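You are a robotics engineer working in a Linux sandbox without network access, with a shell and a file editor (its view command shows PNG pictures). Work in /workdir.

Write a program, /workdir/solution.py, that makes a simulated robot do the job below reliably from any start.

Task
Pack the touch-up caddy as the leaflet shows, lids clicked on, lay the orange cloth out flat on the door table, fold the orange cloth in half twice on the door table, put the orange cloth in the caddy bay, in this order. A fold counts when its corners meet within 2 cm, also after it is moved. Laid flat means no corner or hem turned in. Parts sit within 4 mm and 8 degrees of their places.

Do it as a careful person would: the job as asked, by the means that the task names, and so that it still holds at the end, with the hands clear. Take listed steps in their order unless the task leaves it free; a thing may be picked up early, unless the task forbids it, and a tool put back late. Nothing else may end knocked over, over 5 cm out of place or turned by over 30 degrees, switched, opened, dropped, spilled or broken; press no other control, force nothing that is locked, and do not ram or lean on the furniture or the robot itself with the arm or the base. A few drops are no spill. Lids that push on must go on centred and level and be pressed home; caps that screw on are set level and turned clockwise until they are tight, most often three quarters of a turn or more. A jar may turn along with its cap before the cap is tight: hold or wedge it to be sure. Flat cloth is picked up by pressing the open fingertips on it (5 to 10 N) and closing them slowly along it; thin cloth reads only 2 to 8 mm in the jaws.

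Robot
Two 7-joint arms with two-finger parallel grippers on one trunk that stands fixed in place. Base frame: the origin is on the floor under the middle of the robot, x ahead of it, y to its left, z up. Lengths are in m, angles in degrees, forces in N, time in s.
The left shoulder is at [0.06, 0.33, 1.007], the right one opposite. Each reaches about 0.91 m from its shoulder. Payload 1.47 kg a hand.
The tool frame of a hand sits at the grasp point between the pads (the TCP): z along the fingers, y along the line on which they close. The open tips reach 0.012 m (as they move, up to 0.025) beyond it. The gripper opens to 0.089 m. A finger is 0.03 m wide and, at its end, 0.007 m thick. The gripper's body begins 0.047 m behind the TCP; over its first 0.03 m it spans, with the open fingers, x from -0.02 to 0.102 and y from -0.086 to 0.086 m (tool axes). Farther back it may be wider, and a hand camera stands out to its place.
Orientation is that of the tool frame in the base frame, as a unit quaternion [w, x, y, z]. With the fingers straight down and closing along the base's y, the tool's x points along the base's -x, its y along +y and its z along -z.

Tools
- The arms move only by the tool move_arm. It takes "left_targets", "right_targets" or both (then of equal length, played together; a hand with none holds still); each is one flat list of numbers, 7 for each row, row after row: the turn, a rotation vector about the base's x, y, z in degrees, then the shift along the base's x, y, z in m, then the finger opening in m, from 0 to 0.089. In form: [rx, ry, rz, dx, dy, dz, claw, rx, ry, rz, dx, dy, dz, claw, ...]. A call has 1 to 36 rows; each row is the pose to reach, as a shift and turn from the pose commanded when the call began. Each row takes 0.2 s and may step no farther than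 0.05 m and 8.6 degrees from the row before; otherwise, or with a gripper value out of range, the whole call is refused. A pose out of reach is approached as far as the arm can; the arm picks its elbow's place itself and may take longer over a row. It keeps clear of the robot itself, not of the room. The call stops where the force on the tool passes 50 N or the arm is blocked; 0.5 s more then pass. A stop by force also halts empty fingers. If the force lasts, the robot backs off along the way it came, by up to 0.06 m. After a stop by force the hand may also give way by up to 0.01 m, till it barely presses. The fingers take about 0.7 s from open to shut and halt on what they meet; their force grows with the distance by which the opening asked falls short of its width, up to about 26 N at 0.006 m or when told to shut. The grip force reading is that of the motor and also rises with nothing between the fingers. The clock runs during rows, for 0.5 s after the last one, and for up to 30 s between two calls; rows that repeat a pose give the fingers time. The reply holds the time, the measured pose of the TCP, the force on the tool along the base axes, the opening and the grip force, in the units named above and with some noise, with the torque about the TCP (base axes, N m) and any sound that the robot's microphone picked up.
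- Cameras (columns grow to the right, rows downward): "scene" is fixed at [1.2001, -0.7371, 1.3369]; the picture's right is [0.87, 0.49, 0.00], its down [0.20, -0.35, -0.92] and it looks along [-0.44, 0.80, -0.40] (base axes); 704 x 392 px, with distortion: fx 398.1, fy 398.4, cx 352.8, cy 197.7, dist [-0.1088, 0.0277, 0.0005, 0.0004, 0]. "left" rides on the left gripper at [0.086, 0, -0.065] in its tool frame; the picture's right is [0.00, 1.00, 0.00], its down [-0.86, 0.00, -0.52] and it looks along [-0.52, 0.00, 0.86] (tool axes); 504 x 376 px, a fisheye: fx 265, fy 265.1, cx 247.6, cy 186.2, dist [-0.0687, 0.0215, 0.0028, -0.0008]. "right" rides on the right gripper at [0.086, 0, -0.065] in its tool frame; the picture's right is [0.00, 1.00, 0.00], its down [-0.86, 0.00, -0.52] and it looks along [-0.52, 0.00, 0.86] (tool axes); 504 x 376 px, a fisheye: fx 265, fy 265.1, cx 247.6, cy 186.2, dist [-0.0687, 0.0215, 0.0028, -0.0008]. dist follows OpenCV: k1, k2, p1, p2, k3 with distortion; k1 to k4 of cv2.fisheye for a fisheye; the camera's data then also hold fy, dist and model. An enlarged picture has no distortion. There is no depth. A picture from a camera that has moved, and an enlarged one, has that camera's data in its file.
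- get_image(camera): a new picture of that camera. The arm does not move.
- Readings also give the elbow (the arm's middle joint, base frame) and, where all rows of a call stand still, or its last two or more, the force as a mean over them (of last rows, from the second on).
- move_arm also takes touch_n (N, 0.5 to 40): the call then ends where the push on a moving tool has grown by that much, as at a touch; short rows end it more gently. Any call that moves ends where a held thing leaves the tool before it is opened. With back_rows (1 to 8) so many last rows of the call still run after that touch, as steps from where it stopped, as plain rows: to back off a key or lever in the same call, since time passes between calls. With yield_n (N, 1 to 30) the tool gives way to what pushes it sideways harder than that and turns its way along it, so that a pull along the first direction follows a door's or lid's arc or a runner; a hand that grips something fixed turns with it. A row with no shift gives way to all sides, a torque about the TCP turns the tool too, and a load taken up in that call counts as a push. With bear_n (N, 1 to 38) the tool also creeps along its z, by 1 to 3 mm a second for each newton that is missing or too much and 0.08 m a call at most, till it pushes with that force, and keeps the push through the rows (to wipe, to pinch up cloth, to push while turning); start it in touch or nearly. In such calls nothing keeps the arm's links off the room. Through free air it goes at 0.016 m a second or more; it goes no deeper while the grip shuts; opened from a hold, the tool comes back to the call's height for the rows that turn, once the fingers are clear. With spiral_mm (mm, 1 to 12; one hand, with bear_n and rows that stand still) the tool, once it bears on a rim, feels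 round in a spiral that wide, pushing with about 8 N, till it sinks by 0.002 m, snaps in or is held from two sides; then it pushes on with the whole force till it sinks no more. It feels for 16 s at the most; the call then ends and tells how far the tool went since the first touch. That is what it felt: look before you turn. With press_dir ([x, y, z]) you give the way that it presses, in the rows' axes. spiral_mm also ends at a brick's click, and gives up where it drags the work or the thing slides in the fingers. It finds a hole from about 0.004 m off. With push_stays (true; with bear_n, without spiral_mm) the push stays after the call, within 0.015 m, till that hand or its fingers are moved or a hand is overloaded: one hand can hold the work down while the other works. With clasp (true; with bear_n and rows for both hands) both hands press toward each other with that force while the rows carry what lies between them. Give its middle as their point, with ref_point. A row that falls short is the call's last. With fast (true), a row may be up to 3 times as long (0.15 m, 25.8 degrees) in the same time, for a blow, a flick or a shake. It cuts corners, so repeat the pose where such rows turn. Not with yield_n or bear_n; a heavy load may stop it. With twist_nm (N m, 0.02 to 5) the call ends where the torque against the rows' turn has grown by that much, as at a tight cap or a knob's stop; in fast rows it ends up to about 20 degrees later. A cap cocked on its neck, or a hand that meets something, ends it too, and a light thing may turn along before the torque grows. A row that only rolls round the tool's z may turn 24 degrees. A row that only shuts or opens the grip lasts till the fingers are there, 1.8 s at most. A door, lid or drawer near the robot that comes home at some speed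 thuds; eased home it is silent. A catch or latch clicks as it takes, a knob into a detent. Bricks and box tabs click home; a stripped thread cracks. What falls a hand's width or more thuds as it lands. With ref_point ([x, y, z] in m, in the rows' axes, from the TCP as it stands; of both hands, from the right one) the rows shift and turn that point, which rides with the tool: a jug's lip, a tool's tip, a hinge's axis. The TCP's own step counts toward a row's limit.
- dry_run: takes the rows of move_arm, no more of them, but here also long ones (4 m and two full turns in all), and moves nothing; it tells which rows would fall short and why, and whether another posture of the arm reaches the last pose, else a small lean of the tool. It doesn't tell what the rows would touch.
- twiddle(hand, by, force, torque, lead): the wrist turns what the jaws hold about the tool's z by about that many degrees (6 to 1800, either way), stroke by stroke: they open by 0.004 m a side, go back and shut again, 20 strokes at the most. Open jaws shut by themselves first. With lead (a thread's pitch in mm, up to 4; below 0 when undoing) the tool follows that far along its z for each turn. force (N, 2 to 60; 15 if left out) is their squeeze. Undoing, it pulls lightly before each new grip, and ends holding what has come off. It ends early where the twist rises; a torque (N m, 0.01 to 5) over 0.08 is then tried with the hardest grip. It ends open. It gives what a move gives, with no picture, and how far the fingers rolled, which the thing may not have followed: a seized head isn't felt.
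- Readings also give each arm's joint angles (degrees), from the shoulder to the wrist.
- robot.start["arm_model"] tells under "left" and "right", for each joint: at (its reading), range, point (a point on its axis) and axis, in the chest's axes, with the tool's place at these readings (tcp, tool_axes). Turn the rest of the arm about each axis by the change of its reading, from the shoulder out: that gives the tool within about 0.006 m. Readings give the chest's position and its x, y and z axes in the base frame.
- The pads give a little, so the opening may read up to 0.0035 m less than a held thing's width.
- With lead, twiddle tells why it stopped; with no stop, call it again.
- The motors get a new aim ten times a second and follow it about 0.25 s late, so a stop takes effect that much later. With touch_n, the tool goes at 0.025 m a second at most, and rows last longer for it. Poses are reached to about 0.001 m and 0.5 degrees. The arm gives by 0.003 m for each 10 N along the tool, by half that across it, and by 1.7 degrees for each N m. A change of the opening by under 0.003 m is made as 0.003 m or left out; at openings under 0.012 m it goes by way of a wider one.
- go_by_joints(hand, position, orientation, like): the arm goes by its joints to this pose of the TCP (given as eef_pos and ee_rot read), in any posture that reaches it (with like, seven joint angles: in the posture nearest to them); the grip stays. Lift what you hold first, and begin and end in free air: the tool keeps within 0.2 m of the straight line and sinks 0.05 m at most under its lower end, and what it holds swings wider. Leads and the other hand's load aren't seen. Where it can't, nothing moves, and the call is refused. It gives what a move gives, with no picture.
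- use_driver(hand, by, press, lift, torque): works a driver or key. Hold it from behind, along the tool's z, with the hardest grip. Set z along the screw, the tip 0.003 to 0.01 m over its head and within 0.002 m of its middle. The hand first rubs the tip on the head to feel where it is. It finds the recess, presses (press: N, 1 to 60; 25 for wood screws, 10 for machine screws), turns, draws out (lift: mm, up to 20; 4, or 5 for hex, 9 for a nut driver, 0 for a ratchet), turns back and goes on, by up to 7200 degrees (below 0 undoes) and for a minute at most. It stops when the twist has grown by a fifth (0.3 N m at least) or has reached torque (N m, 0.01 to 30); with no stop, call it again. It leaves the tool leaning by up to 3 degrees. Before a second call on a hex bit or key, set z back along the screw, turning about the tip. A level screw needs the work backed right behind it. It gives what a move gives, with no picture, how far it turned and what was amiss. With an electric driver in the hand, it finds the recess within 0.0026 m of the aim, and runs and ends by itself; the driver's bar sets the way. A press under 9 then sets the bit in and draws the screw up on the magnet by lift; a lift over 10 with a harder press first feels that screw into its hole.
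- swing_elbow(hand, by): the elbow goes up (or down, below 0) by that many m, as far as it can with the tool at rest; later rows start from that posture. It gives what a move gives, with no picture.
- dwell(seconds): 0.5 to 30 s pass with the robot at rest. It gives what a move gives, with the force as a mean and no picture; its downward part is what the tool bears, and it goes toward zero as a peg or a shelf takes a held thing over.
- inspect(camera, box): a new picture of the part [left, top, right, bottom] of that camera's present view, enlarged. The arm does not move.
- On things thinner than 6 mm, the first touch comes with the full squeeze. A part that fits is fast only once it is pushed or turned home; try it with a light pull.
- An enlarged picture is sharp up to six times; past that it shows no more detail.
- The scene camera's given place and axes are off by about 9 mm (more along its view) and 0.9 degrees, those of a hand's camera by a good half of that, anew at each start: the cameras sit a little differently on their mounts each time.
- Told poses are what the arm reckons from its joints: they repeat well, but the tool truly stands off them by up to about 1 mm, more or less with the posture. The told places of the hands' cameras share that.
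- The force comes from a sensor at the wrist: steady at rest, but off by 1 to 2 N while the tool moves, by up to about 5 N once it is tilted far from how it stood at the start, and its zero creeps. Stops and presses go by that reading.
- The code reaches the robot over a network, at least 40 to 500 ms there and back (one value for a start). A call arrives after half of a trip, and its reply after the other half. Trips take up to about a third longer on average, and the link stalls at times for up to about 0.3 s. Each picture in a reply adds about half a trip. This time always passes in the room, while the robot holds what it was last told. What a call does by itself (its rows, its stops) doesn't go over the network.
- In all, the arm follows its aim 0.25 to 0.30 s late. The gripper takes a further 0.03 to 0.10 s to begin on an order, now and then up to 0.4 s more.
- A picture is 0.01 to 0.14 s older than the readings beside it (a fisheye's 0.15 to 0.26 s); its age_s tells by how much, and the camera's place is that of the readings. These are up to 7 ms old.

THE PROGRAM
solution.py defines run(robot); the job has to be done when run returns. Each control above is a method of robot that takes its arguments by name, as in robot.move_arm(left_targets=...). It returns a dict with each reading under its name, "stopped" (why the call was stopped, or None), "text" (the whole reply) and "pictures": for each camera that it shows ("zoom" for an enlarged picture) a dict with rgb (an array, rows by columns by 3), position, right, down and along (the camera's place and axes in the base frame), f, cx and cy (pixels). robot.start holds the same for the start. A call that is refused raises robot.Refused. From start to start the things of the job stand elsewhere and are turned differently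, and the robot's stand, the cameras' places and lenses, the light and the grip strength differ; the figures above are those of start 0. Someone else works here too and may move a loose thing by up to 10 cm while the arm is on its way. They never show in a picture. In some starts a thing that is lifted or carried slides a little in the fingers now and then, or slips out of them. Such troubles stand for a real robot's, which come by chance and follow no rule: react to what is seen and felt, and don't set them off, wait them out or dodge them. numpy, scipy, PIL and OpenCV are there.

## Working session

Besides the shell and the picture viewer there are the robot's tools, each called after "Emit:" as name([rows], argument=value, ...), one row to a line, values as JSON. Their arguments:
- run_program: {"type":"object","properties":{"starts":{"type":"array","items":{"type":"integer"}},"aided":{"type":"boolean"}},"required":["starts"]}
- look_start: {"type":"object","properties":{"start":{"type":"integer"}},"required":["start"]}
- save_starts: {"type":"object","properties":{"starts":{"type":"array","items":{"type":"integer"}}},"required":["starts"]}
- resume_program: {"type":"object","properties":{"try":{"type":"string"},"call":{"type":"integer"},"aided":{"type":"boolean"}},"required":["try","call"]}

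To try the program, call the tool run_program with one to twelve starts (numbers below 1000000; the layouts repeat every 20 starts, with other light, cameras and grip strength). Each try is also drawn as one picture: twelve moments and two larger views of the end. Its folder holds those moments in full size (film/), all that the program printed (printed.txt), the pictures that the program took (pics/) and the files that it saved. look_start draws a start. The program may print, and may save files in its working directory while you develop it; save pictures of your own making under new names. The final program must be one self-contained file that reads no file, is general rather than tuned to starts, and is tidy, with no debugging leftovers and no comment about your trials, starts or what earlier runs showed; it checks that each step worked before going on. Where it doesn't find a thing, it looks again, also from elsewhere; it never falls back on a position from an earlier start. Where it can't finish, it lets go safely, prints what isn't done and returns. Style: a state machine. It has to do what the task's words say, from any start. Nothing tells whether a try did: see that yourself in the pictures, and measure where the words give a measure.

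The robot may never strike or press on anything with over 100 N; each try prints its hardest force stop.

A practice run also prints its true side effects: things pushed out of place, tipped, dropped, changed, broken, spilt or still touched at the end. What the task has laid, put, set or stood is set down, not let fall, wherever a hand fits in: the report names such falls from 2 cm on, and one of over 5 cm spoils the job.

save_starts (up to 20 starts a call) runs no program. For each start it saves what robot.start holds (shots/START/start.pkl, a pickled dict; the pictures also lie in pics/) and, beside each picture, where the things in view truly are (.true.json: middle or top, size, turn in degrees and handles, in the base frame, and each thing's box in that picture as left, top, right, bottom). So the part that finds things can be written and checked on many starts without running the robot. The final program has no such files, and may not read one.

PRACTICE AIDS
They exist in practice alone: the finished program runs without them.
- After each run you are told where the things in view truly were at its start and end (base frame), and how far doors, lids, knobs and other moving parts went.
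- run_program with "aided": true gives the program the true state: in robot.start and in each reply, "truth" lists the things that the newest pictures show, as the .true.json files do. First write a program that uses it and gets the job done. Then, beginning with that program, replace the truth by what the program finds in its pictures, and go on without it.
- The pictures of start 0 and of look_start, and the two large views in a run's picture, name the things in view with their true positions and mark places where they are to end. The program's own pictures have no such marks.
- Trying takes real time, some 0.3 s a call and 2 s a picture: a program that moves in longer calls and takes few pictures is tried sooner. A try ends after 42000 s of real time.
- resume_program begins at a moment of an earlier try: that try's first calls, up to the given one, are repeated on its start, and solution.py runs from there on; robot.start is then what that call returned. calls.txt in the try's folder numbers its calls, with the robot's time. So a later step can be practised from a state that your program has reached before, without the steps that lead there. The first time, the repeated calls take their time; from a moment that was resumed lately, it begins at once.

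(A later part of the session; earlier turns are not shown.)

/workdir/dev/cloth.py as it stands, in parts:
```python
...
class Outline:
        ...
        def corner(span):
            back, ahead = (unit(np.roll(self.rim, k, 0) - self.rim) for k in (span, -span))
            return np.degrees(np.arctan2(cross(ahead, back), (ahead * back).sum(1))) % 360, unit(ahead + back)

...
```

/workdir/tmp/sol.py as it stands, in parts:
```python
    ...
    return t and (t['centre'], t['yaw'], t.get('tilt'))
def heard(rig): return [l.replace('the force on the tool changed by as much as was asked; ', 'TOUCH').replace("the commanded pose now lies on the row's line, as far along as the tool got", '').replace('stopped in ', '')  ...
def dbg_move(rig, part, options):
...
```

View /workdir/tmp/z.png

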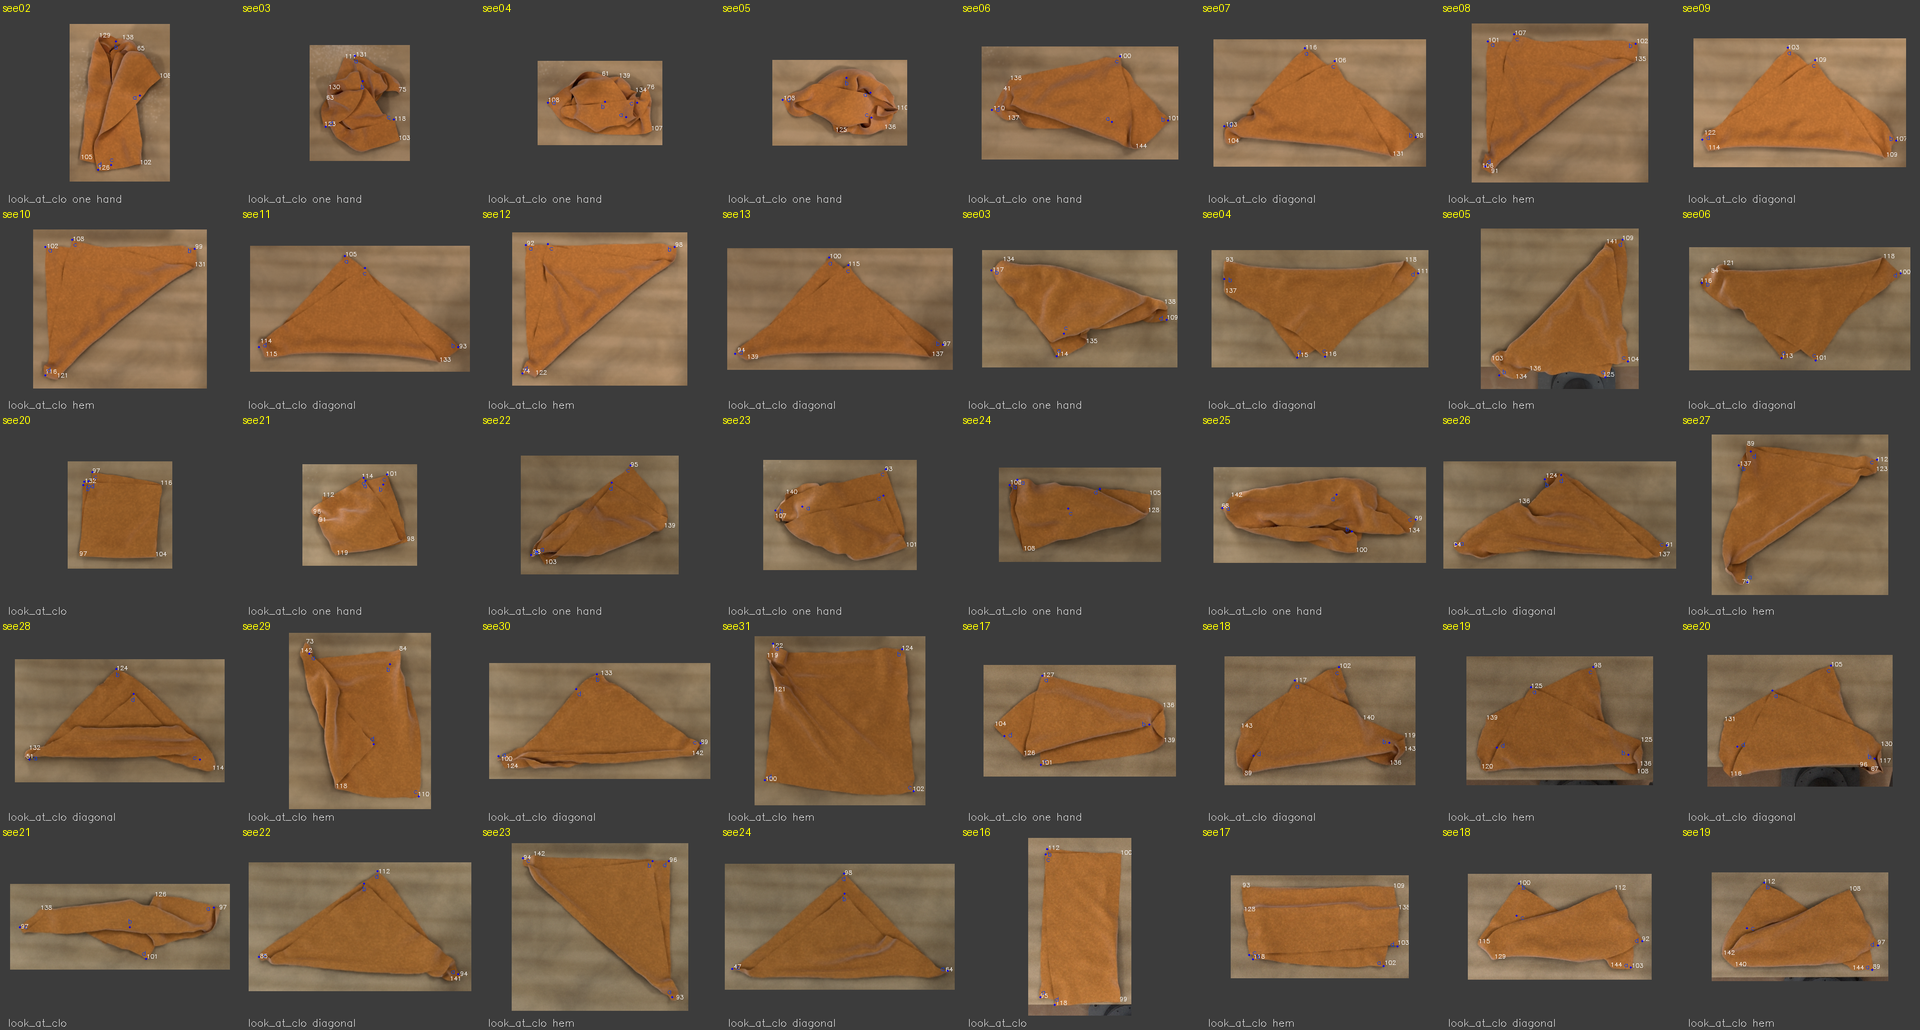

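```bash
cd /workdir
for s in 117 126; do echo == $s; awk '/== lid/{f=1} /PACKED|^> note/{exit} f' runs/033_start$s/log.txt | grep -v -E '^   rack|^loose|elbow|->' | cut -c1-210 | sed 's/row [0-9]* (left hand): //; s/stopped in //; s/  */ /g' | head -75; done
```

```text
== 117
== lid black 196.2
 at [ 0.529 0.613 -0. ] room 0.0069 0 0 0.0 -60 ([0.53, 0.613, 0.891], 90.0, 0)
 held False 0.0369 [0.538 0.746 1.075] [0. 0.2 0. ]
 peck 0 [ 0.55 0.124 -5.504] 0.0369 ['TOUCH']
 thumb 24 0.0 [ 0.687 -0.283 0.435] [-8. -3.3 24.4] ['heard: snap']
 !move 218.2 {'left': array([ -0., 1., -20.])} []
 seated [-0.068 0.479] 0.07615830104319343
== lid black 220.1
 at [ 0.53 0.749 -0.001] room 0.0107 0 12 0.0 60 ([0.53, 0.749, 0.891], 90.0, 0)
 held False 0.0369 [ 0.359 0.362 -0.32 ] [-0.2 0.2 0. ]
 DROP at row 8 of 10
 find lid black (578, array([0.615, 0.743, 0.903]), 68) (282, array([0.618, 0.745, 0.891]), 0) (-309, array([0.655, 0.75 , 0.928]), 0) (-298, array([0.655, 0.68 , 0.928]), 0)
 find lid black (608, array([0.615, 0.744, 0.901]), 55) (317, array([0.616, 0.746, 0.891]), 0) (-337, array([0.655, 0.75 , 0.928]), 0) (-307, array([0.655, 0.68 , 0.928]), 0)
 EXAMINED lid black [0.615 0.744 0.901] [-0.806 -0.122 0.58 ] stray ([0.616, 0.743, 0.901], 37.0, 38)
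== STRAY lid black 248.5 [ 8.608 30. ] 0.037 0.049 -12.571841820590294
 held False 0.0372 [ 0.734 -0.034 0.274] [-0.2 0.1 -0.3]
 set down (array([0.579, 0.736, 0.916]), array([-45. , -12.572]), array([-0.416, -0.108, -0.526])) True
 find lid black (-19, array([0.659, 0.607, 0.905]), 71) (-48, array([0.66 , 0.608, 0.91 ]), 0) (-297, array([0.655, 0.751, 0.928]), 0) (-299, array([0.655, 0.681, 0.928]), 0)
 find lid black (633, array([0.579, 0.735, 0.891]), 6) (627, array([0.579, 0.736, 0.891]), 0) (-431, array([0.655, 0.751, 0.928]), 0) (-298, array([0.655, 0.681, 0.928]), 0)
 EXAMINED lid black [0.579 0.736 0.891] [0. 0. 1.] loose ([0.579, 0.735, 0.891], -18.0, 0)
== lid black 276.0
 at [0.578 0.736 0. ] room 0.0149 0 12 0.0 15 ([0.579, 0.735, 0.891], -18.0, 0)
 held False 0.0369 [-0.051 -0.286 0.58 ] [ 0. 0. -0.4]
 peck 0 [-0.089 -0.245 -1.025] 0.0369 ['TOUCH']
 peck 1 [ 1.104 0.013 -5.523] 0.0369 ['TOUCH']
 thumb 24 12.0 [ 0.564 -0.069 1.47 ] [-3.7 -3.1 23.8] []
 !move 296.5 {'left': array([ -1., 0., -25.])} ['heard: snap']
 thumb 38 12.0 [-0.136 0.131 2.57 ] [ 0. -0.3 0.9] ['the arm was blocked (hand on something outside); the commanded pose is now the measured one']
 !move 308.8 {'left': array([-0., -0., 38.])} []
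 thumb None 12.0 [-0.036 -0.169 1.57 ] [-10. -6.5 37. ] []
 !move 310.5 {'left': array([ 0., 0., -38.])} []
== STRAY lid black 310.5 [60. 18.] 0.037 0.049 18.0
 held False 0.0365 [-0.065 0.225 0.831] [0. 0.1 0. ]
 !move 319.5 {'left': array([ 3., 4., 15.])} []
 CARRY fell short 0.0365
 set down (array([0.577, 0.634, 0.915]), array([60., 18.]), array([ 3.397, 3.726, 31.426])) True
 find lid black (856, array([0.586, 0.64 , 0.902]), 11) (857, array([0.587, 0.638, 0.891]), 0) (-301, array([0.655, 0.752, 0.928]), 0) (-298, array([0.655, 0.682, 0.928]), 0)
 find lid black (1006, array([0.584, 0.643, 0.929]), 29) (259, array([0.592, 0.647, 0.891]), 0) (-554, array([0.655, 0.752, 0.928]), 0) (-361, array([0.655, 0.682, 0.928]), 0)
 EXAMINED lid black [0.584 0.643 0.929] [0.475 0.092 0.875] stray ([0.584, 0.643, 0.906], 106.0, 0)
== STRAY lid black 336.7 [-78.997 0. ] 0.037 0.05481181915489282 0.0
 held False 0.0369 [ 0.484 0.16 -2.404] [ 0. 0.2 -0.1]
 set down None True
 find lid black (800, array([0.586, 0.642, 0.915]), 10) (828, array([0.589, 0.639, 0.891]), 0) (-298, array([0.656, 0.752, 0.928]), 0) (-297, array([0.656, 0.682, 0.928]), 0)
 find lid black (978, array([0.585, 0.643, 0.931]), 31) (195, array([0.592, 0.645, 0.891]), 0) (-555, array([0.656, 0.752, 0.928]), 0) (-353, array([0.656, 0.682, 0.928]), 0)
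 EXAMINED lid black [0.585 0.643 0.931] [0.48 0.188 0.857] stray ([0.585, 0.643, 0.906], 106.0, 0)
== STRAY lid black 363.7 [-68.582 -6. ] 0.037 0.055191417945485245 -6.0
 held False 0.0365 [0.475 0.051 1.486] [0.2 0.3 0.1]
 !move 373.3 {'left': array([ 4., 4., 14.])} []
 CARRY fell short 0.0365
 set down (array([0.572, 0.626, 0.909]), array([-45., -6.]), array([ 4.369, 3.869, 24.65 ])) True
 find lid black (785, array([0.576, 0.628, 0.902]), 24) (797, array([0.577, 0.626, 0.891]), 0) (-309, array([0.655, 0.751, 0.928]), 0) (-292, array([0.655, 0.681, 0.928]), 0)
 find lid black (1009, array([0.574, 0.633, 0.93 ]), 31) (231, array([0.583, 0.637, 0.891]), 0) (-550, array([0.655, 0.751, 0.928]), 0) (-445, array([0.655, 0.681, 0.928]), 0)
 EXAMINED lid black [0.574 0.633 0.93 ] [0.484 0.173 0.858] stray ([0.574, 0.633, 0.906], 124.0, 0)
== STRAY lid black 391.3 [109.657 -6. ] 0.037 0.05516387931897054 -6.0
 held False 0.0369 [-0.228 0.412 0.135] [ 0.1 0.2 -0.1]
 set down None True
 find lid black (838, array([0.576, 0.63 , 0.905]), 42) (842, array([0.577, 0.627, 0.891]), 0) (-303, array([0.654, 0.752, 0.928]), 0) (-297, array([0.655, 0.682, 0.928]), 0)
 find lid black (991, array([0.575, 0.634, 0.929]), 30) (231, array([0.583, 0.637, 0.891]), 0) (-551, array([0.654, 0.752, 0.928]), 0) (-443, array([0.655, 0.682, 0.928]), 0)
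 EXAMINED lid black [0.575 0.634 0.929] [0.502 0.016 0.865] stray ([0.575, 0.633, 0.906], 124.0, 0)
== STRAY lid black 420.3 [91.803 -6. ] 0.037 0.055026747414036827 -6.0
 held False 0.0369 [ 0.783 -0.479 0.236] [ 0. 0.2 -0.2]
 set down None True
 find lid black (751, array([0.577, 0.631, 0.913]), 50) (778, array([0.579, 0.627, 0.891]), 0) (-308, array([0.656, 0.752, 0.928]), 0) (-297, array([0.655, 0.682, 0.928]), 0)
 find lid black (983, array([0.576, 0.634, 0.93 ]), 29) (235, array([0.585, 0.635, 0.891]), 0) (-552, array([0.656, 0.752, 0.928]), 0) (-426, array([0.655, 0.682, 0.928]), 0)
 EXAMINED lid black [0.576 0.634 0.93 ] [0.477 0.058 0.877] stray ([0.576, 0.633, 0.906], 124.0, 0)
== STRAY lid black 446.9 [ 96.897 -12. ] 0.037 0.05476512977880908 -12.0
 held False 0.0369 [ 0.589 -0.001 0.253] [-0.1 0. -0.4]
 set down None True
 find lid black (721, array([0.578, 0.632, 0.922]), 53) (758, array([0.581, 0.626, 0.891]), 0) (-302, array([0.655, 0.752, 0.928]), 0) (-295, array([0.655, 0.682, 0.928]), 0)
 find lid black (979, array([0.577, 0.634, 0.932]), 31) (197, array([0.586, 0.635, 0.891]), 0) (-552, array([0.655, 0.752, 0.928]), 0) (-416, array([0.655, 0.682, 0.928]), 0)
 EXAMINED lid black [0.577 0.634 0.932] [0.473 0.195 0.859] stray ([0.577, 0.633, 0.928], 2.0, 0)
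== STRAY lid black 473.4 [112.42 0. ] 0.037 0.05513649445743358 0.0
 held False 0.0369 [ 0.656 -0.382 -0.129] [0.1 0.1 0.1]
 !move 485.0 {'left': array([ 3., 3., 15.])} []
 CARRY fell short 0.0361
== 126
== lid black 173.4
 at [0.531 0.611 0. ] room 0.0072 0 0 0.0 -60 ([0.53, 0.612, 0.891], 90.0, 0)
 held False 0.0367 [0.239 0.276 0.675] [0.4 0. 2.3]
 peck 0 [ 0.182 -0.106 -5.8 ] 0.0367 ['TOUCH']
 thumb 24 0.0 [0.224 0.253 0.935] [-6.1 -2.3 23.1] ['heard: snap']
 !move 197.5 {'left': array([ -0., -0., -19.])} []
 seated [ 0.018 -1.301] -0.4086583668190684
== lid black 199.4
 at [0.53 0.68 0. ] room 0.0070 0 3 0.0 45 ([0.53, 0.68, 0.891], 90.0, 0)
 held False 0.0367 [ 0.632 -0.898 0.375] [0.3 0.1 0.2]
 peck 0 [ 0.364 -0.47 -9.304] 0.0367 []
 thumb 24 4.0 [1.314 0.221 2.019] [-2.1 -0.9 23.2] []
 !move 223.0 {'left': array([ -1., -0., -22.])} ['heard: snap']
 thumb 38 4.0 [0.714 0.421 2.119] [-5.6 -4. 38.7] []
 !move 229.2 {'left': array([ -1., -1., -36.])} []
 !move 234.3 {'left': array([ 1., 1., 38.])} []
 thumb None 4.0 [1.014 0.621 1.919] [-5.3 -3.7 39.7] []
 !move 235.9 {'left': array([ -1., -0., -38.])} []
== STRAY lid black 235.9 [45. 12.] 0.037 0.049 12.0
 held False 0.0364 [ 0.867 -0.075 0.391] [0.3 0.1 0.2]
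 !move 243.9 {'left': array([ 7., 0., 25.])} []
 CARRY fell short 0.0364
 set down (array([0.573, 0.677, 0.914]), array([45., 12.]), array([ 7.612, 1.359, 34.653])) True
 find lid black (878, array([0.581, 0.673, 0.901]), 8) (877, array([0.582, 0.673, 0.891]), 0) (-299, array([0.654, 0.75 , 0.928]), 0) (-298, array([0.655, 0.68 , 0.928]), 0)
 find lid black (1075, array([0.579, 0.675, 0.932]), 33) (334, array([0.586, 0.678, 0.891]), 0) (-345, array([0.654, 0.75 , 0.928]), 0) (-310, array([0.655, 0.68 , 0.928]), 0)
 EXAMINED lid black [0.579 0.675 0.932] [0.508 0.175 0.843] stray ([0.578, 0.675, 0.906], 89.0, 0)
== STRAY lid black 260.2 [18.988 -6. ] 0.037 0.049 14.526509482645906
 held False 0.0364 [ 0.297 -0.199 0.998] [0. 0. 0.1]
 !move 269.3 {'left': array([ 5., 2., 17.])} []
 CARRY fell short 0.0367
 set down (array([0.574, 0.675, 0.915]), array([15. , 14.527]), array([ 5.846, 1.975, 29.416])) True
 find lid black (863, array([0.578, 0.674, 0.908]), 47) (871, array([0.579, 0.673, 0.891]), 0) (-303, array([0.654, 0.75 , 0.928]), 0) (-285, array([0.655, 0.68 , 0.928]), 0)
 find lid black (1076, array([0.577, 0.676, 0.93 ]), 30) (343, array([0.585, 0.678, 0.891]), 0) (-367, array([0.654, 0.75 , 0.928]), 0) (-315, array([0.655, 0.68 , 0.928]), 0)
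 EXAMINED lid black [0.577 0.676 0.93 ] [0.35 0.368 0.862] stray ([0.576, 0.676, 0.906], 90.0, 0)
== STRAY lid black 287.0 [-43.572 12. ] 0.037 0.05508889244229777 12.0
 held False 0.036 [-0.524 -0.542 0.205] [0.1 0. 1.6]
 set down None True
 find lid black (907, array([0.579, 0.674, 0.897]), 1) (902, array([0.579, 0.674, 0.891]), 0) (-314, array([0.655, 0.75 , 0.928]), 0) (-297, array([0.655, 0.68 , 0.928]), 0)
 find lid black (1081, array([0.577, 0.676, 0.93 ]), 32) (357, array([0.586, 0.678, 0.891]), 0) (-371, array([0.655, 0.75 , 0.928]), 0) (-313, array([0.655, 0.68 , 0.928]), 0)
 EXAMINED lid black [0.577 0.676 0.93 ] [ 0.527 -0.022 0.85 ] stray ([0.576, 0.676, 0.906], 90.0, 0)
== STRAY lid black 311.6 [-2.38 -6. ] 0.037 0.049 13.834802302186148
 held False 0.0367 [ 0.449 0.55 -1.283] [ 0.1 0.1 -0.1]
 !move 320.9 {'left': array([ 4., 2., 15.])} []
 CARRY fell short 0.0367
 set down (array([0.575, 0.675, 0.913]), array([ 0. , 13.835]), array([ 4.724, 1.699, 27.464])) True
 find lid black (844, array([0.575, 0.676, 0.917]), 51) (872, array([0.577, 0.675, 0.891]), 0) (-302, array([0.655, 0.75 , 0.928]), 0) (-319, array([0.655, 0.68 , 0.928]), 0)
 find lid black (1061, array([0.574, 0.676, 0.928]), 19) (347, array([0.585, 0.678, 0.891]), 0) (-388, array([0.655, 0.75 , 0.928]), 0) (-318, array([0.655, 0.68 , 0.928]), 0)
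 EXAMINED lid black [0.574 0.676 0.928] [-0.11 -0.301 0.947] stray ([0.574, 0.677, 0.906], 90.0, 0)
== STRAY lid black 336.9 [-20.103 -6. ] 0.037 0.05284736797024098 -6.0
 held False 0.036 [-0.228 0.397 -0.106] [-0.1 0.2 -0.2]
 !move 344.5 {'left': array([ 6., 3., 20.])} []
 CARRY fell short 0.0364
 set down (array([0.561, 0.677, 0.909]), array([-15., -6.]), array([ 5.924, 3.651, 32.801])) True
 find lid black (879, array([0.578, 0.677, 0.918]), 45) (897, array([0.579, 0.676, 0.891]), 0) (-301, array([0.654, 0.75 , 0.928]), 0) (-304, array([0.655, 0.68 , 0.928]), 0)
 find lid black (1077, array([0.577, 0.679, 0.93 ]), 31) (340, array([0.587, 0.68 , 0.891]), 0) (-361, array([0.654, 0.75 , 0.928]), 0) (-312, array([0.655, 0.68 , 0.928]), 0)
 EXAMINED lid black [0.577 0.679 0.93 ] [0.502 0.132 0.855] stray ([0.576, 0.679, 0.906], 91.0, 0)
== STRAY lid black 361.6 [104.735 -12. ] 0.037 0.055227444730319306 -12.0
 held False 0.0367 [-0.177 0.544 0.398] [-0.1 -0.1 -0.3]
 set down None True
 find lid black (847, array([0.581, 0.676, 0.904]), 31) (853, array([0.582, 0.676, 0.891]), 0) (-294, array([0.655, 0.749, 0.928]), 0) (-309, array([0.655, 0.679, 0.928]), 0)
 find lid black (1081, array([0.579, 0.679, 0.93 ]), 31) (334, array([0.587, 0.681, 0.891]), 0) (-356, array([0.655, 0.749, 0.928]), 0) (-312, array([0.655, 0.679, 0.928]), 0)
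 EXAMINED lid black [0.579 0.679 0.93 ] [0.481 0.164 0.861] stray ([0.578, 0.679, 0.906], 91.0, 0)
== STRAY lid black 390.3 [108.766 12. ] 0.037 0.05510116606763595 12.0
 held False 0.0367 [ 0.147 -0.324 -0.762] [-0.2 0. -0.2]
 set down None True
 find lid black (898, array([0.582, 0.678, 0.904]), 6) (897, array([0.583, 0.678, 0.891]), 0) (-302, array([0.655, 0.751, 0.928]), 0) (-288, array([0.655, 0.681, 0.928]), 0)
 find lid black (1085, array([0.58 , 0.679, 0.931]), 30) (339, array([0.588, 0.681, 0.891]), 0) (-344, array([0.655, 0.751, 0.928]), 0) (-311, array([0.655, 0.681, 0.928]), 0)
 EXAMINED lid black [0.58 0.679 0.931] [0.476 0.136 0.869] stray ([0.579, 0.679, 0.906], 91.0, 0)
== STRAY lid black 417.5 [105.979 -12. ] 0.037 0.054936351034235976 -12.0
 held False 0.0367 [-0.033 -0.698 0.421] [-0.4 0.3 -0.1]
 set down None True
 find lid black (876, array([0.583, 0.678, 0.907]), 34) (889, array([0.584, 0.678, 0.891]), 0) (-304, array([0.655, 0.751, 0.928]), 0) (-294, array([0.655, 0.681, 0.928]), 0)
 find lid black (1070, array([0.581, 0.68 , 0.93 ]), 30) (359, array([0.59 , 0.682, 0.891]), 0) (-346, array([0.655, 0.751, 0.928]), 0) (-309, array([0.655, 0.681, 0.928]), 0)
 EXAMINED lid black [0.581 0.68 0.93 ] [0.206 0.45 0.869] stray ([0.58, 0.68, 0.906], 91.0, 0)
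== STRAY lid black 445.2 [-24.542 6. ] 0.037 0.05494175767174205 6.0
```

```bash
cd /workdir; for s in 113 115; do echo == $s; awk '/== lid/{f=1} /PACKED|^> note|PACK CAP/{exit} f' runs/033_start$s/log.txt | grep -v -E '^   rack|^loose|elbow|->|  find|held False' | cut -c1-190 | sed 's/row [0-9]* (left hand): //; s/stopped in //; s/  */ /g; s/array//g; s/\([0-9]\.[0-9][0-9][0-9]\)[0-9]*/\1/g' | head -62; done; grep -h thumb runs/033_*/log.txt | awk '{print $2, ($0 ~ /snap/)}' | sort | uniq -c
```

```text
== 113
== lid black 192.6
 at [0.529 0.68 0.001] room 0.006 0 3 0.0 45 ([0.529, 0.68, 0.891], 90.0, 0)
 DROP at row 9 of 10
 EXAMINED lid black [0.603 0.684 0.891] [0. 0. 1.] loose ([0.603, 0.683, 0.891], 115.0, 180)
== lid black 220.3
 at [0.603 0.683 0.001] room 0.012 0 3 0.0 0 ([0.603, 0.683, 0.891], 115.0, 180)
 peck 0 [-0.892 0.167 -0.005] 0.036 ['TOUCH']
 peck 16 [ 1.76 -0.226 -0.503] 0.036 ['TOUCH']
 PUT DOWN 0.036
 set down (([0.569, 0.684, 0.911]), ([15., 3.]), ([ 0.256, 0.197, -0.44 ])) True
 EXAMINED lid black [0.569 0.684 0.891] [0. 0. 1.] loose ([0.57, 0.685, 0.891], 130.0, 180)
== lid black 285.9
 at [0.57 0.685 0. ] room 0.015 0 3 0.0 15 ([0.57, 0.685, 0.891], 130.0, 180)
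 peck 0 [ 0.209 -0.254 0.1 ] 0.036 ['TOUCH']
 peck 16 [ 1.363 -0.615 0.098] 0.036 ['TOUCH']
 PUT DOWN 0.036
 set down (([0.569, 0.685, 0.912]), ([30., 3.]), ([ 0.305, -0.102, 0.053])) True
== STRAY lid black 338.9 [105. -24.] 0.037 0.049 62.0
 !move 351.7 {'left': ([ 1., -0., 17.])} []
 CARRY fell short 0.036
 set down (([0.566, 0.689, 0.911]), ([15., 62.]), ([ 0.445, -0.528, 33.078])) True
 EXAMINED lid black [0.606 0.698 0.891] [0. 0. 1.] loose ([0.606, 0.698, 0.891], 62.0, 180)
== lid black 371.4
 at [ 0.606 0.697 -0.001] room 0.009 0 3 0.0 0 ([0.606, 0.698, 0.891], 62.0, 180)
 peck 0 [-0.435 0.737 -0.003] 0.036 ['TOUCH']
 peck 16 [ 1.518 -0.856 -0.001] 0.036 ['TOUCH']
 PUT DOWN 0.036
 set down (([0.568, 0.684, 0.912]), ([15., 3.]), ([ 0.495, 0.092, -0.15 ])) True
 EXAMINED lid black [0.569 0.69 0.891] [0. 0. 1.] loose ([0.569, 0.691, 0.891], 80.0, 180)
== lid black 438.1
 at [ 0.568 0.69 -0. ] room 0.009 0 3 0.0 15 ([0.569, 0.691, 0.891], 80.0, 180)
 peck 0 [0.37 0.416 0.1 ] 0.036 ['TOUCH']
 peck 16 [ 2.07 -1.384 -0.1 ] 0.036 ['TOUCH']
 PUT DOWN 0.036
 set down (([0.569, 0.685, 0.912]), ([0., 3.]), ([-0.467, -0.144, 0.161])) True
== STRAY lid black 491.0 [120. -24.] 0.037 0.049 62.0
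 !move 504.5 {'left': ([ 1., 1., 16.])} []
 CARRY fell short 0.036
 set down (([0.566, 0.689, 0.911]), ([15., 62.]), ([-0.167, 1.385, 32.613])) True
 EXAMINED lid black [0.604 0.698 0.891] [0. 0. 1.] loose ([0.604, 0.699, 0.891], -39.0, 180)
== lid black 523.2
 at [ 0.603 0.699 -0.001] room 0.010 0 3 0.0 0 ([0.604, 0.699, 0.891], -39.0, 180)
 peck 0 [ 0.033 1.043 -0. ] 0.036 ['TOUCH']
 peck 16 [ 1.298 -1.057 0.1 ] 0.036 ['TOUCH']
 PUT DOWN 0.036
 set down (([0.569, 0.685, 0.912]), ([15., 3.]), ([ 0.719, -0.022, 0.142])) True
 EXAMINED lid black [0.57 0.685 0.891] [0. 0. 1.] loose ([0.57, 0.686, 0.891], -24.0, 180)
== lid black 590.3
 at [ 0.57 0.685 -0.001] room 0.015 0 3 0.0 15 ([0.57, 0.686, 0.891], -24.0, 180)
 peck 0 [-0.472 0.647 0.008] 0.036 ['TOUCH']
 peck 16 [ 1.228 -1.053 -0.492] 0.036 ['TOUCH']
 PUT DOWN 0.036
 set down (([0.567, 0.686, 0.91 ]), ([0., 3.]), ([ 0.319, 0.171, -0.49 ])) True
== STRAY lid black 642.4 [105. -24.] 0.037 0.049 62.0
 !move 655.9 {'left': ([ 0., 1., 16.])} []
 CARRY fell short 0.036
 set down (([0.566, 0.689, 0.911]), ([15., 62.]), ([-0.51 , 1.249, 33.008])) True
 EXAMINED lid black [0.604 0.699 0.891] [0. 0. 1.] loose ([0.604, 0.699, 0.891], -126.0, 180)
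== lid black 673.5
 at [ 0.602 0.699 -0.001] room 0.012 0 3 0.0 0 ([0.604, 0.699, 0.891], -126.0, 180)
 peck 0 [-0.029 0.216 0.206] 0.036 ['TOUCH']
 peck 16 [ 2.171 -0.284 0.106] 0.036 ['TOUCH']
== 115
== lid black 207.0
 at [ 0.53 0.681 -0. ] room 0.007 0 3 0.0 45 ([0.53, 0.68, 0.891], 90.0, 0)
 peck 0 [ 0.26 -0.372 -5.493] 0.036 ['TOUCH']
 thumb 24 4.0 [-0.426 0.04 1.219] [-2.8 -1.1 24. ] ['heard: snap']
 !move 231.4 {'left': ([ -1., -1., -21.])} []
 seated [-0.219 0.107] -0.123
== lid black 233.5
 at [ 0.53 0.612 -0.001] room 0.007 0 0 0.0 -60 ([0.53, 0.612, 0.891], 90.0, 0)
 !move 246.1 {'left': ([-40., -0., 0.])} ['the held thing left the tool; the commanded pose is now the measured one']
 CARRY the held thing left the tool; 0.028
 PUT DOWN 0.028
 set down (([0.57 , 0.636, 0.911]), ([-15., 0.]), ([ 44.726, -25.151, 51.225])) False
 EXAMINED lid black [0.598 0.61 0.891] [0. 0. 1.] loose ([0.598, 0.61, 0.891], 127.0, 0)
== lid black 264.1
 at [0.53 0.749 0.001] room 0.009 0 12 0.0 60 ([0.53, 0.748, 0.891], 90.0, 0)
 !move 276.1 {'left': ([-36., 1., 1.])} ['the held thing left the tool; the commanded pose is now the measured one']
 CARRY the held thing left the tool; 0.028
 PUT DOWN 0.028
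 set down (([0.565, 0.722, 0.913]), ([30., 12.]), ([47.928, 28.344, 51.876])) False
 EXAMINED lid black [0.598 0.754 0.891] [0. 0. 1.] loose ([0.598, 0.753, 0.891], 70.0, 0)
== lid black 292.8
 at [0.597 0.61 0. ] room 0.004 0 27 0.0 -30 ([0.598, 0.61, 0.891], 127.0, 0)
 DROP at row 6 of 8
 EXAMINED lid black [0.603 0.608 0.891] [0. 0. 1.] loose ([0.603, 0.608, 0.891], 15.0, 180)
== lid black 320.3
 at [0.602 0.609 0. ] room 0.003 0 30 0.0 -15 ([0.603, 0.608, 0.891], 15.0, 180)
 peck 0 [0.778 0.689 0.404] 0.036 ['TOUCH']
 peck 16 [ 1.795 -0.631 0.058] 0.036 ['TOUCH']
 PUT DOWN 0.036
 set down (([0.558, 0.662, 0.914]), ([15., 30.]), ([ 0.25 , 0.385, -0.264])) True
 EXAMINED lid black [0.57 0.666 0.891] [0. 0. 1.] loose ([0.57, 0.665, 0.891], 46.0, 180)
== lid black 397.6
 at [0.57 0.666 0. ] room 0.025 0 0 0.0 15 ([0.57, 0.665, 0.891], 46.0, 180)
 peck 0 [ 0.624 -0.383 0.4 ] 0.036 ['TOUCH']
 peck 16 [ 1.424 -0.083 -0.3 ] 0.036 ['TOUCH']
 PUT DOWN 0.036
 set down (([0.569, 0.635, 0.91 ]), ([15., 0.]), ([-0.089, 0.343, -0.253])) True
== STRAY lid black 459.4 [-30. -18.] 0.037 0.049 68.0
 set down (([0.497, 0.715, 0.913]), ([ 0., 68.]), ([-0.327, 0.096, -0.362])) True
 NOT FOUND lid black
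== lid black 508.9
 at [ 0.597 0.754 -0.001] room 0.003 0 39 0.0 45 ([0.598, 0.753, 0.891], 70.0, 0)
 peck 0 [-0.1 0.102 -5.818] 0.036 ['TOUCH']
 thumb 24 12.0 [0.117 0.712 1.17 ] [-2.4 -1.8 23. ] ['heard: snap']
 !move 531.3 {'left': ([ -1., -0., -23.])} []
 seated [-1.177 -0.883] -0.039
 NOT FOUND lid black
 NOT FOUND lid black
 NOT FOUND lid black
 NOT FOUND marker walnut
 NOT FOUND lid black
 EXAMINED marker walnut [0.501 0.647 0.92 ] [-0.069 0.016 0.997] stray ([0.5, 0.646, 0.921], 90.0, 0)
== STRAY marker walnut 659.8 [-13.401 -6. ] 0.015 0.027 -9.067
 set down (([0.503, 0.645, 0.931]), ([-15. , -9.067]), ([-0.072, -0.097, -1.336])) True
 NOT FOUND lid black
 EXAMINED marker walnut [0.497 0.647 0.92 ] [-0.042 0.018 0.999] stray ([0.498, 0.647, 0.921], 88.0, 0)
== STRAY marker walnut 706.4 [-37.457 0. ] 0.015 0.027 -1.544
 set down (([0.5 , 0.645, 0.931]), ([-45. , -1.545]), ([ 0.949, 0.333, -1.001])) True
 NOT FOUND lid black
 EXAMINED marker walnut [0.499 0.647 0.921] [0. 0. 1.] loose ([0.5, 0.646, 0.921], 80.0, 0)
 NOT FOUND lid black
ERROR Traceback (most recent call last):
      6 24 0
     24 24 1
      2 38 0
      4 38 1
      2 None 0
```

```bash
cd /workdir; ls; wc -l src/*; cat mk.sh; cat dev/p.py; cat dev/x13.py
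```

```text
__pycache__
dev
mk.sh
pics
runs
shots
solution.py
src
src_023
src_028
src_030
src_031
src_032
start0
tmp
   218 src/a_motion.py
   150 src/b_vis.py
   278 src/c_parts.py
   226 src/c_strays.py
    48 src/d_stand.py
   174 src/e_cloth.py
   373 src/f_pack.py
   489 src/g_fold.py
    57 src/h_job.py
    60 src/z_dbg.py
  2073 total
#!/bin/bash
# mk.sh [experiment files]: dev build;  mk.sh final: without debug lines
cd /workdir
if [ "$1" = final ]; then cat src/[a-h]_*.py | grep -v '#dbg' > solution.py; else cat src/[a-h]_*.py src/z_dbg.py "$@" > solution.py; fi
python -m py_compile solution.py
DROPS = [0.0, 0.4, 0.4]; SHUFFLE = False; PACK_CAP = 65; CAP = 150
import traceback, time
class Dropped(Exception): pass
RNG = None; DROPPED = Counter()
def dbg_carry(s, route):
    if DBG['state'] != 'seat_part' or DROPPED[id(s.seat)] or RNG.random() > DBG['drops'] * (s.seat.kind is not STICK): return route
    DROPPED[id(s.seat)] += 1; n = len(route); k = int(n * RNG.uniform(0.15, 1) ** 0.6); wide = s.span + 0.005
    dbg('   DROP at row', k, 'of', n)
    s.rig.go(s.arm, *route[:k], *[(*g, wide) for g in (route + route[-1:] * 2)[k:k + 2]], step=0.025); raise Dropped
def run(robot):
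    global RNG
    t0 = time.time(); job = Job(robot); state = dbg_begin(job, job.get_ready); P, F = job.packing, job.folding; errors = 0; real = None; first = True
    RNG = np.random.default_rng(int(robot.start['pictures']['left']['rgb'].astype(int).sum())); DBG['drops'] = RNG.choice(DROPS); dbg('drops', DBG['drops'])
    while state:
        try:
            dbg_state(job, state); name = state.__name__; minutes = (time.time() - t0) / 60
            if SHUFFLE and name == 'choose_part':
                if first: first = False; pick = RNG.integers(4); P.seats.sort(key=lambda s: s.kind is not (STICK, JAR, JAR, MARKER)[pick])
                done = [s for s in P.seats if s.kind is JAR and s.filled]
                for s in P.seats:
                    if s.kind is LID and not s.filled: s.tries = (s.tries % 9) if any(d.spot[1] == s.spot[1] for d in done) else 9
                if done: P.seats.sort(key=lambda s: not (s.kind is LID and s.tries < 9))
            if name == 'note_place': dbg('PACKED', job.undone()[:-3], round(minutes))
            if minutes > PACK_CAP and name in ('take_part', 'choose_part'):
                dbg('PACK CAP'); state = job.standing.note_place if CAP > PACK_CAP else None; continue
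            if name in ('lay_anew', 'lay_from_both_hands') and minutes > CAP: break
            if name == 'stow' and not all(s.filled for s in P.seats): real, job.rack = job.rack, np.array([0.68, F.y + 0.16, 0.0])
            if name in ('look_at_cloth', 'bring_back') and real is not None:
                job.rack = real
                if name == 'bring_back': break
            state = state()
        except Dropped:
            P.release(); state = P.survey_parts
        except Exception as e:
            dbg('ERROR', traceback.format_exc()[-700:]); errors += 1
            if errors > 4: break
            if state.__self__ is P:
                if job.wood is None: break
                P.opening = P.opening or 0.05; job.rig.go(job.rig.left, (None, None, min(job.rig.left.width + 0.012, WIDE)), (job.rig.left.p + 0.04 * UP, None))
                state = P.survey_parts if errors < 3 and not isinstance(e, Trouble) else job.standing.note_place if CAP > PACK_CAP else None
            elif isinstance(e, Trouble): break
            else: state = F.look_at_cloth
    dbg('UNDONE', job.undone(), job.rig.reply['time_s'], round((time.time() - t0) / 60))
```

```bash
cd /workdir; cat src/a_motion*
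```

```text
"""Packs the touch-up caddy, lays the orange cloth out, folds it twice and puts it into the caddy's bay.

The job is a state machine: every state is a method that does one step, checks it and returns the next state.
The left hand's camera does all the looking. The leaflet's stand is slid aside for the work with both hands and put back.
Lengths are in metres, angles in degrees.
"""
from collections import Counter
from dataclasses import dataclass
from itertools import islice, permutations, product

import cv2
import numpy as np
from scipy.ndimage import gaussian_filter1d, maximum_filter1d
from scipy.optimize import least_squares
from scipy.spatial.transform import Rotation as Rot

TABLE, TABLE_NEAR, TABLE_FAR = 0.88, 0.37, 1.03
UP = np.array([0.0, 0.0, 1.0])
WIDE = 0.089
HALF_FINGER, FINGERTIP = 0.014, 0.007   # half a finger's width; the thickness of its end
WRIST_MIDDLE = 35
CAMERA_PLACE = np.array([0.086, 0.0, -0.065])
CAMERA_AXES = np.array([[0.0, 1.0, 0.0], [-0.857, 0.0, -0.515], [-0.515, 0.0, 0.857]]).T


class Trouble(Exception):
    """The job cannot go on."""


# ---------------------------------------------------------------- geometry

def at(xy, z):
    xy = np.asarray(xy, float)[..., :2]
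    return np.concatenate([xy, np.broadcast_to(z, xy.shape[:-1])[..., None]], -1)


def along(angle):
    return np.stack([np.cos(np.radians(angle)), np.sin(np.radians(angle))], -1)


def turned(xy, angle):
    return np.asarray(xy, float) @ np.array([along(angle), along(angle + 90)])


def length(v):
    return np.linalg.norm(v, axis=-1)


def unit(v):
    return np.asarray(v, float) / np.maximum(length(v), 1e-9)[..., None]


def cross(a, b):
    return a[..., 0] * b[..., 1] - a[..., 1] * b[..., 0]


def heading(v):
    return float(np.degrees(np.arctan2(v[1], v[0])))


def wrap(angle, period=360.0):
    return (angle + period / 2) % period - period / 2


def placed(pose, xy):
    """Points of a thing's own frame in the base frame; its pose is (x, y, yaw)."""
    return pose[:2] + turned(np.asarray(xy)[..., :2], pose[2])


def own(pose, xy):
    """Points of the base frame in a thing's own frame."""
    return turned(np.asarray(xy)[..., :2] - pose[:2], -pose[2])


# ---------------------------------------------------------------- arms

def tool(yaw, tilt=0.0):
    """Orientation with the camera's side toward `yaw` and the fingers tilted that way from straight down."""
    return Rot.from_euler('ZY', [yaw, -tilt], degrees=True).as_matrix() @ np.diag([1.0, -1.0, -1.0])


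def angles(R):
    """Yaw and tilt of the left hand; the yaw runs through the range that its wrist has at the caddy."""
    yaw = wrap(heading(R[:, 1]) + 90 - WRIST_MIDDLE) + WRIST_MIDDLE
    return np.array([yaw, heading((-R[2, 2], R[:2, 2] @ along(yaw)))])


def tip_length(opening):
    return 0.025 - 2.2 * (opening - 0.012) ** 2


def tip_pose(xy, z, yaw, tilt, opening):
    """Pose that has the fingertips over a spot with their lowest edge at z."""
    R = tool(yaw, tilt)
    return at(xy, z + HALF_FINGER * abs(R[2, 0])) - tip_length(opening) * R[:, 2], R


def clearance(p, R, opening, cloud):
    """Least distance from the hand to the points; below zero where it would hit them."""
    x, y, z = ((cloud - p) @ R).T
    behind = tip_length(opening) - z
    fingers = np.max([abs(x) - 0.015, abs(y) - opening / 2 - 0.0075 - 0.5 * np.clip(behind, 0, 0.055), -behind], 0)
    body = np.max([abs(x - 0.04) - 0.065, abs(y) - 0.086, z + 0.047], 0)
    wrist = np.max([abs(x) - 0.05, abs(y) - 0.086, z + 0.075], 0)
    joint = np.max([abs(x + 0.035) - 0.085, abs(y) - 0.065, z + 0.21], 0)
    return np.min([fingers, body, wrist, joint])


def rows_between(first, last, step, turn_step):
    """Evenly spaced rows that lead from one row to another; a row holds (position, orientation, opening) for each arm."""
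    legs = [(np.subtract(q, p), Rot.from_matrix(S @ R.T).as_rotvec(degrees=True), wide - claw) for (p, R, claw), (q, S, wide) in zip(first, last)]
    count = int(np.ceil(max(max(length(shift) / step, length(turn) / turn_step, 1) for shift, turn, _ in legs)))
    return [[(p + s * shift, Rot.from_rotvec(s * turn, degrees=True).as_matrix() @ R, claw + s * widening)
             for (p, R, claw), (shift, turn, widening) in zip(first, legs)] for s in np.arange(1, count + 1) / count]


def leaning(lean):
    """The turn that makes upright fingers point by so many degrees along x and y."""
    return Rot.from_rotvec([lean[1], -lean[0], 0], degrees=True).as_matrix()


def carrying(xy, height, yaw, lean=(0.0, 0.0)):
    """Pose with the shut fingertips that high over the table."""
    R = leaning(lean) @ tool(yaw)
    return at(xy, TABLE + height) - tip_length(0) * R[:, 2], R


def one_finger(xy, height, R, claw, side):
    """Pose that has the inner edge of one fingertip, the one on that side, that high over a spot of the table."""
    return at(xy, TABLE + height) - tip_length(claw) * R[:, 2] - np.sign(R[:2, 1] @ side) * claw / 2 * R[:, 1], R, claw


class Arm:
    """One arm's latest readings, and its reach."""

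    def __init__(self, side):
        self.side = side
        self.shoulder = np.array([0.06, 0.33 if side == 'left' else -0.33, 1.007])
        self.claw = WIDE
        self.p = self.R = self.width = self.force = self.joints = None

    def read(self, reply):
        w, x, y, z = reply[self.side + '_ee_rot']
        self.p, self.R = np.array(reply[self.side + '_eef_pos']), Rot.from_quat([x, y, z, w]).as_matrix()
        self.width, self.force = reply[self.side + '_width'], np.array(reply[self.side + '_contact_force'])
        self.joints = reply[self.side + '_joint angles']

    def reaches(self, p, R, stretch=0.63):
        to_wrist = p - 0.247 * R[:, 2] - self.shoulder
        ahead = to_wrist @ R[:, 2]
        return np.hypot(ahead, np.sqrt(to_wrist @ to_wrist - ahead ** 2) - 0.076) < stretch

    def least_tilt(self, xy, z, yaw):
        """The least tilt with which the fingertips reach a spot; 90 if there is none."""
        return next((tilt for tilt in np.arange(0, 60, 2.0) if self.reaches(*tip_pose(xy, z, yaw, tilt, 0.03))), 90.0)

    def within_reach(self, p, R, claw):
        """The pose itself, or with the least outward lean about the fingertips that lets the arm reach it."""
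        tips = p + tip_length(claw) * R[:, 2]
        for lean in range(70):
            leant = leaning(lean * unit(tips[:2] - self.shoulder[:2])) @ R
            if self.reaches(tips - tip_length(claw) * leant[:, 2], leant, 0.642):
                return tips - tip_length(claw) * leant[:, 2], leant, claw
        return p, R, claw


class Rig:
    """Moves the arms through poses of the base frame."""

    def __init__(self, robot):
        self.robot = robot
        self.arms = self.left, self.right = Arm('left'), Arm('right')
        self.reply = None
        self.read(robot.start)

    def read(self, reply):
        self.reply = reply
        for arm in self.arms:
            arm.read(reply)
        return reply['stopped']

    def move(self, plans, step=0.045, still=0, **options):
        """Each arm of `plans` passes its equally many goals (position, orientation[, opening]), where None keeps a value. Returns why it stopped, if so."""
        aim = [(arm.p, arm.R, arm.claw) for arm in plans]
        track = [aim]
        for goals in zip(*plans.values()):
            last, aim = aim, [[old if new is None else new for old, new in zip(pose, (*goal, None))] for pose, goal in zip(aim, goals)]
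            for row in rows_between(last, aim, step, 8):
                track += rows_between(track[-1], [arm.within_reach(*pose) for arm, pose in zip(plans, row)], 0.048, 8.4)
        track = track[1:] + track[-1:] * still
        for first in range(0, len(track), 36):
            part, rows = dict(zip(plans, zip(*track[first:first + 36]))), {}
            for arm, poses in part.items():
                arm.claw = poses[-1][2]
                rows[arm.side + '_targets'] = [float(v) for p, R, claw in poses for v in (
                    *Rot.from_matrix(R @ arm.R.T).as_rotvec(degrees=True), *(p - arm.p), np.clip(claw, 0, WIDE))]
            stopped = self.read(self.robot.move_arm(**rows, **options))
            dbg_move(self, part, options)  #dbg
            if stopped:
                return stopped
            if 'bear_n' not in options and any(length(arm.p - poses[-1][0]) > 0.012 for arm, poses in part.items()):
                return 'fell short'
        return None

    def go(self, arm, *goals, **options):
        return self.move({arm: goals}, **options)

    def swing(self, arm, p, R, like):
        x, y, z, w = Rot.from_matrix(R).as_quat()
        return self.read(self.robot.go_by_joints(hand=arm.side, position=[float(v) for v in p], orientation=[w, x, y, z], like=like))

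    def raise_elbow(self, arm):
        """With the hand in free air, brings an elbow that has wandered to one side back on top."""
        base, shoulder, roll, elbow, _, wrist, hand = arm.joints
        if abs(roll) > 22:
            dbg('  elbow', arm.side, arm.joints)  #dbg
            self.swing(arm, arm.p, arm.R, [base + roll, shoulder, 0, elbow, 0, wrist, hand])
            dbg('  ->', arm.joints)  #dbg
```

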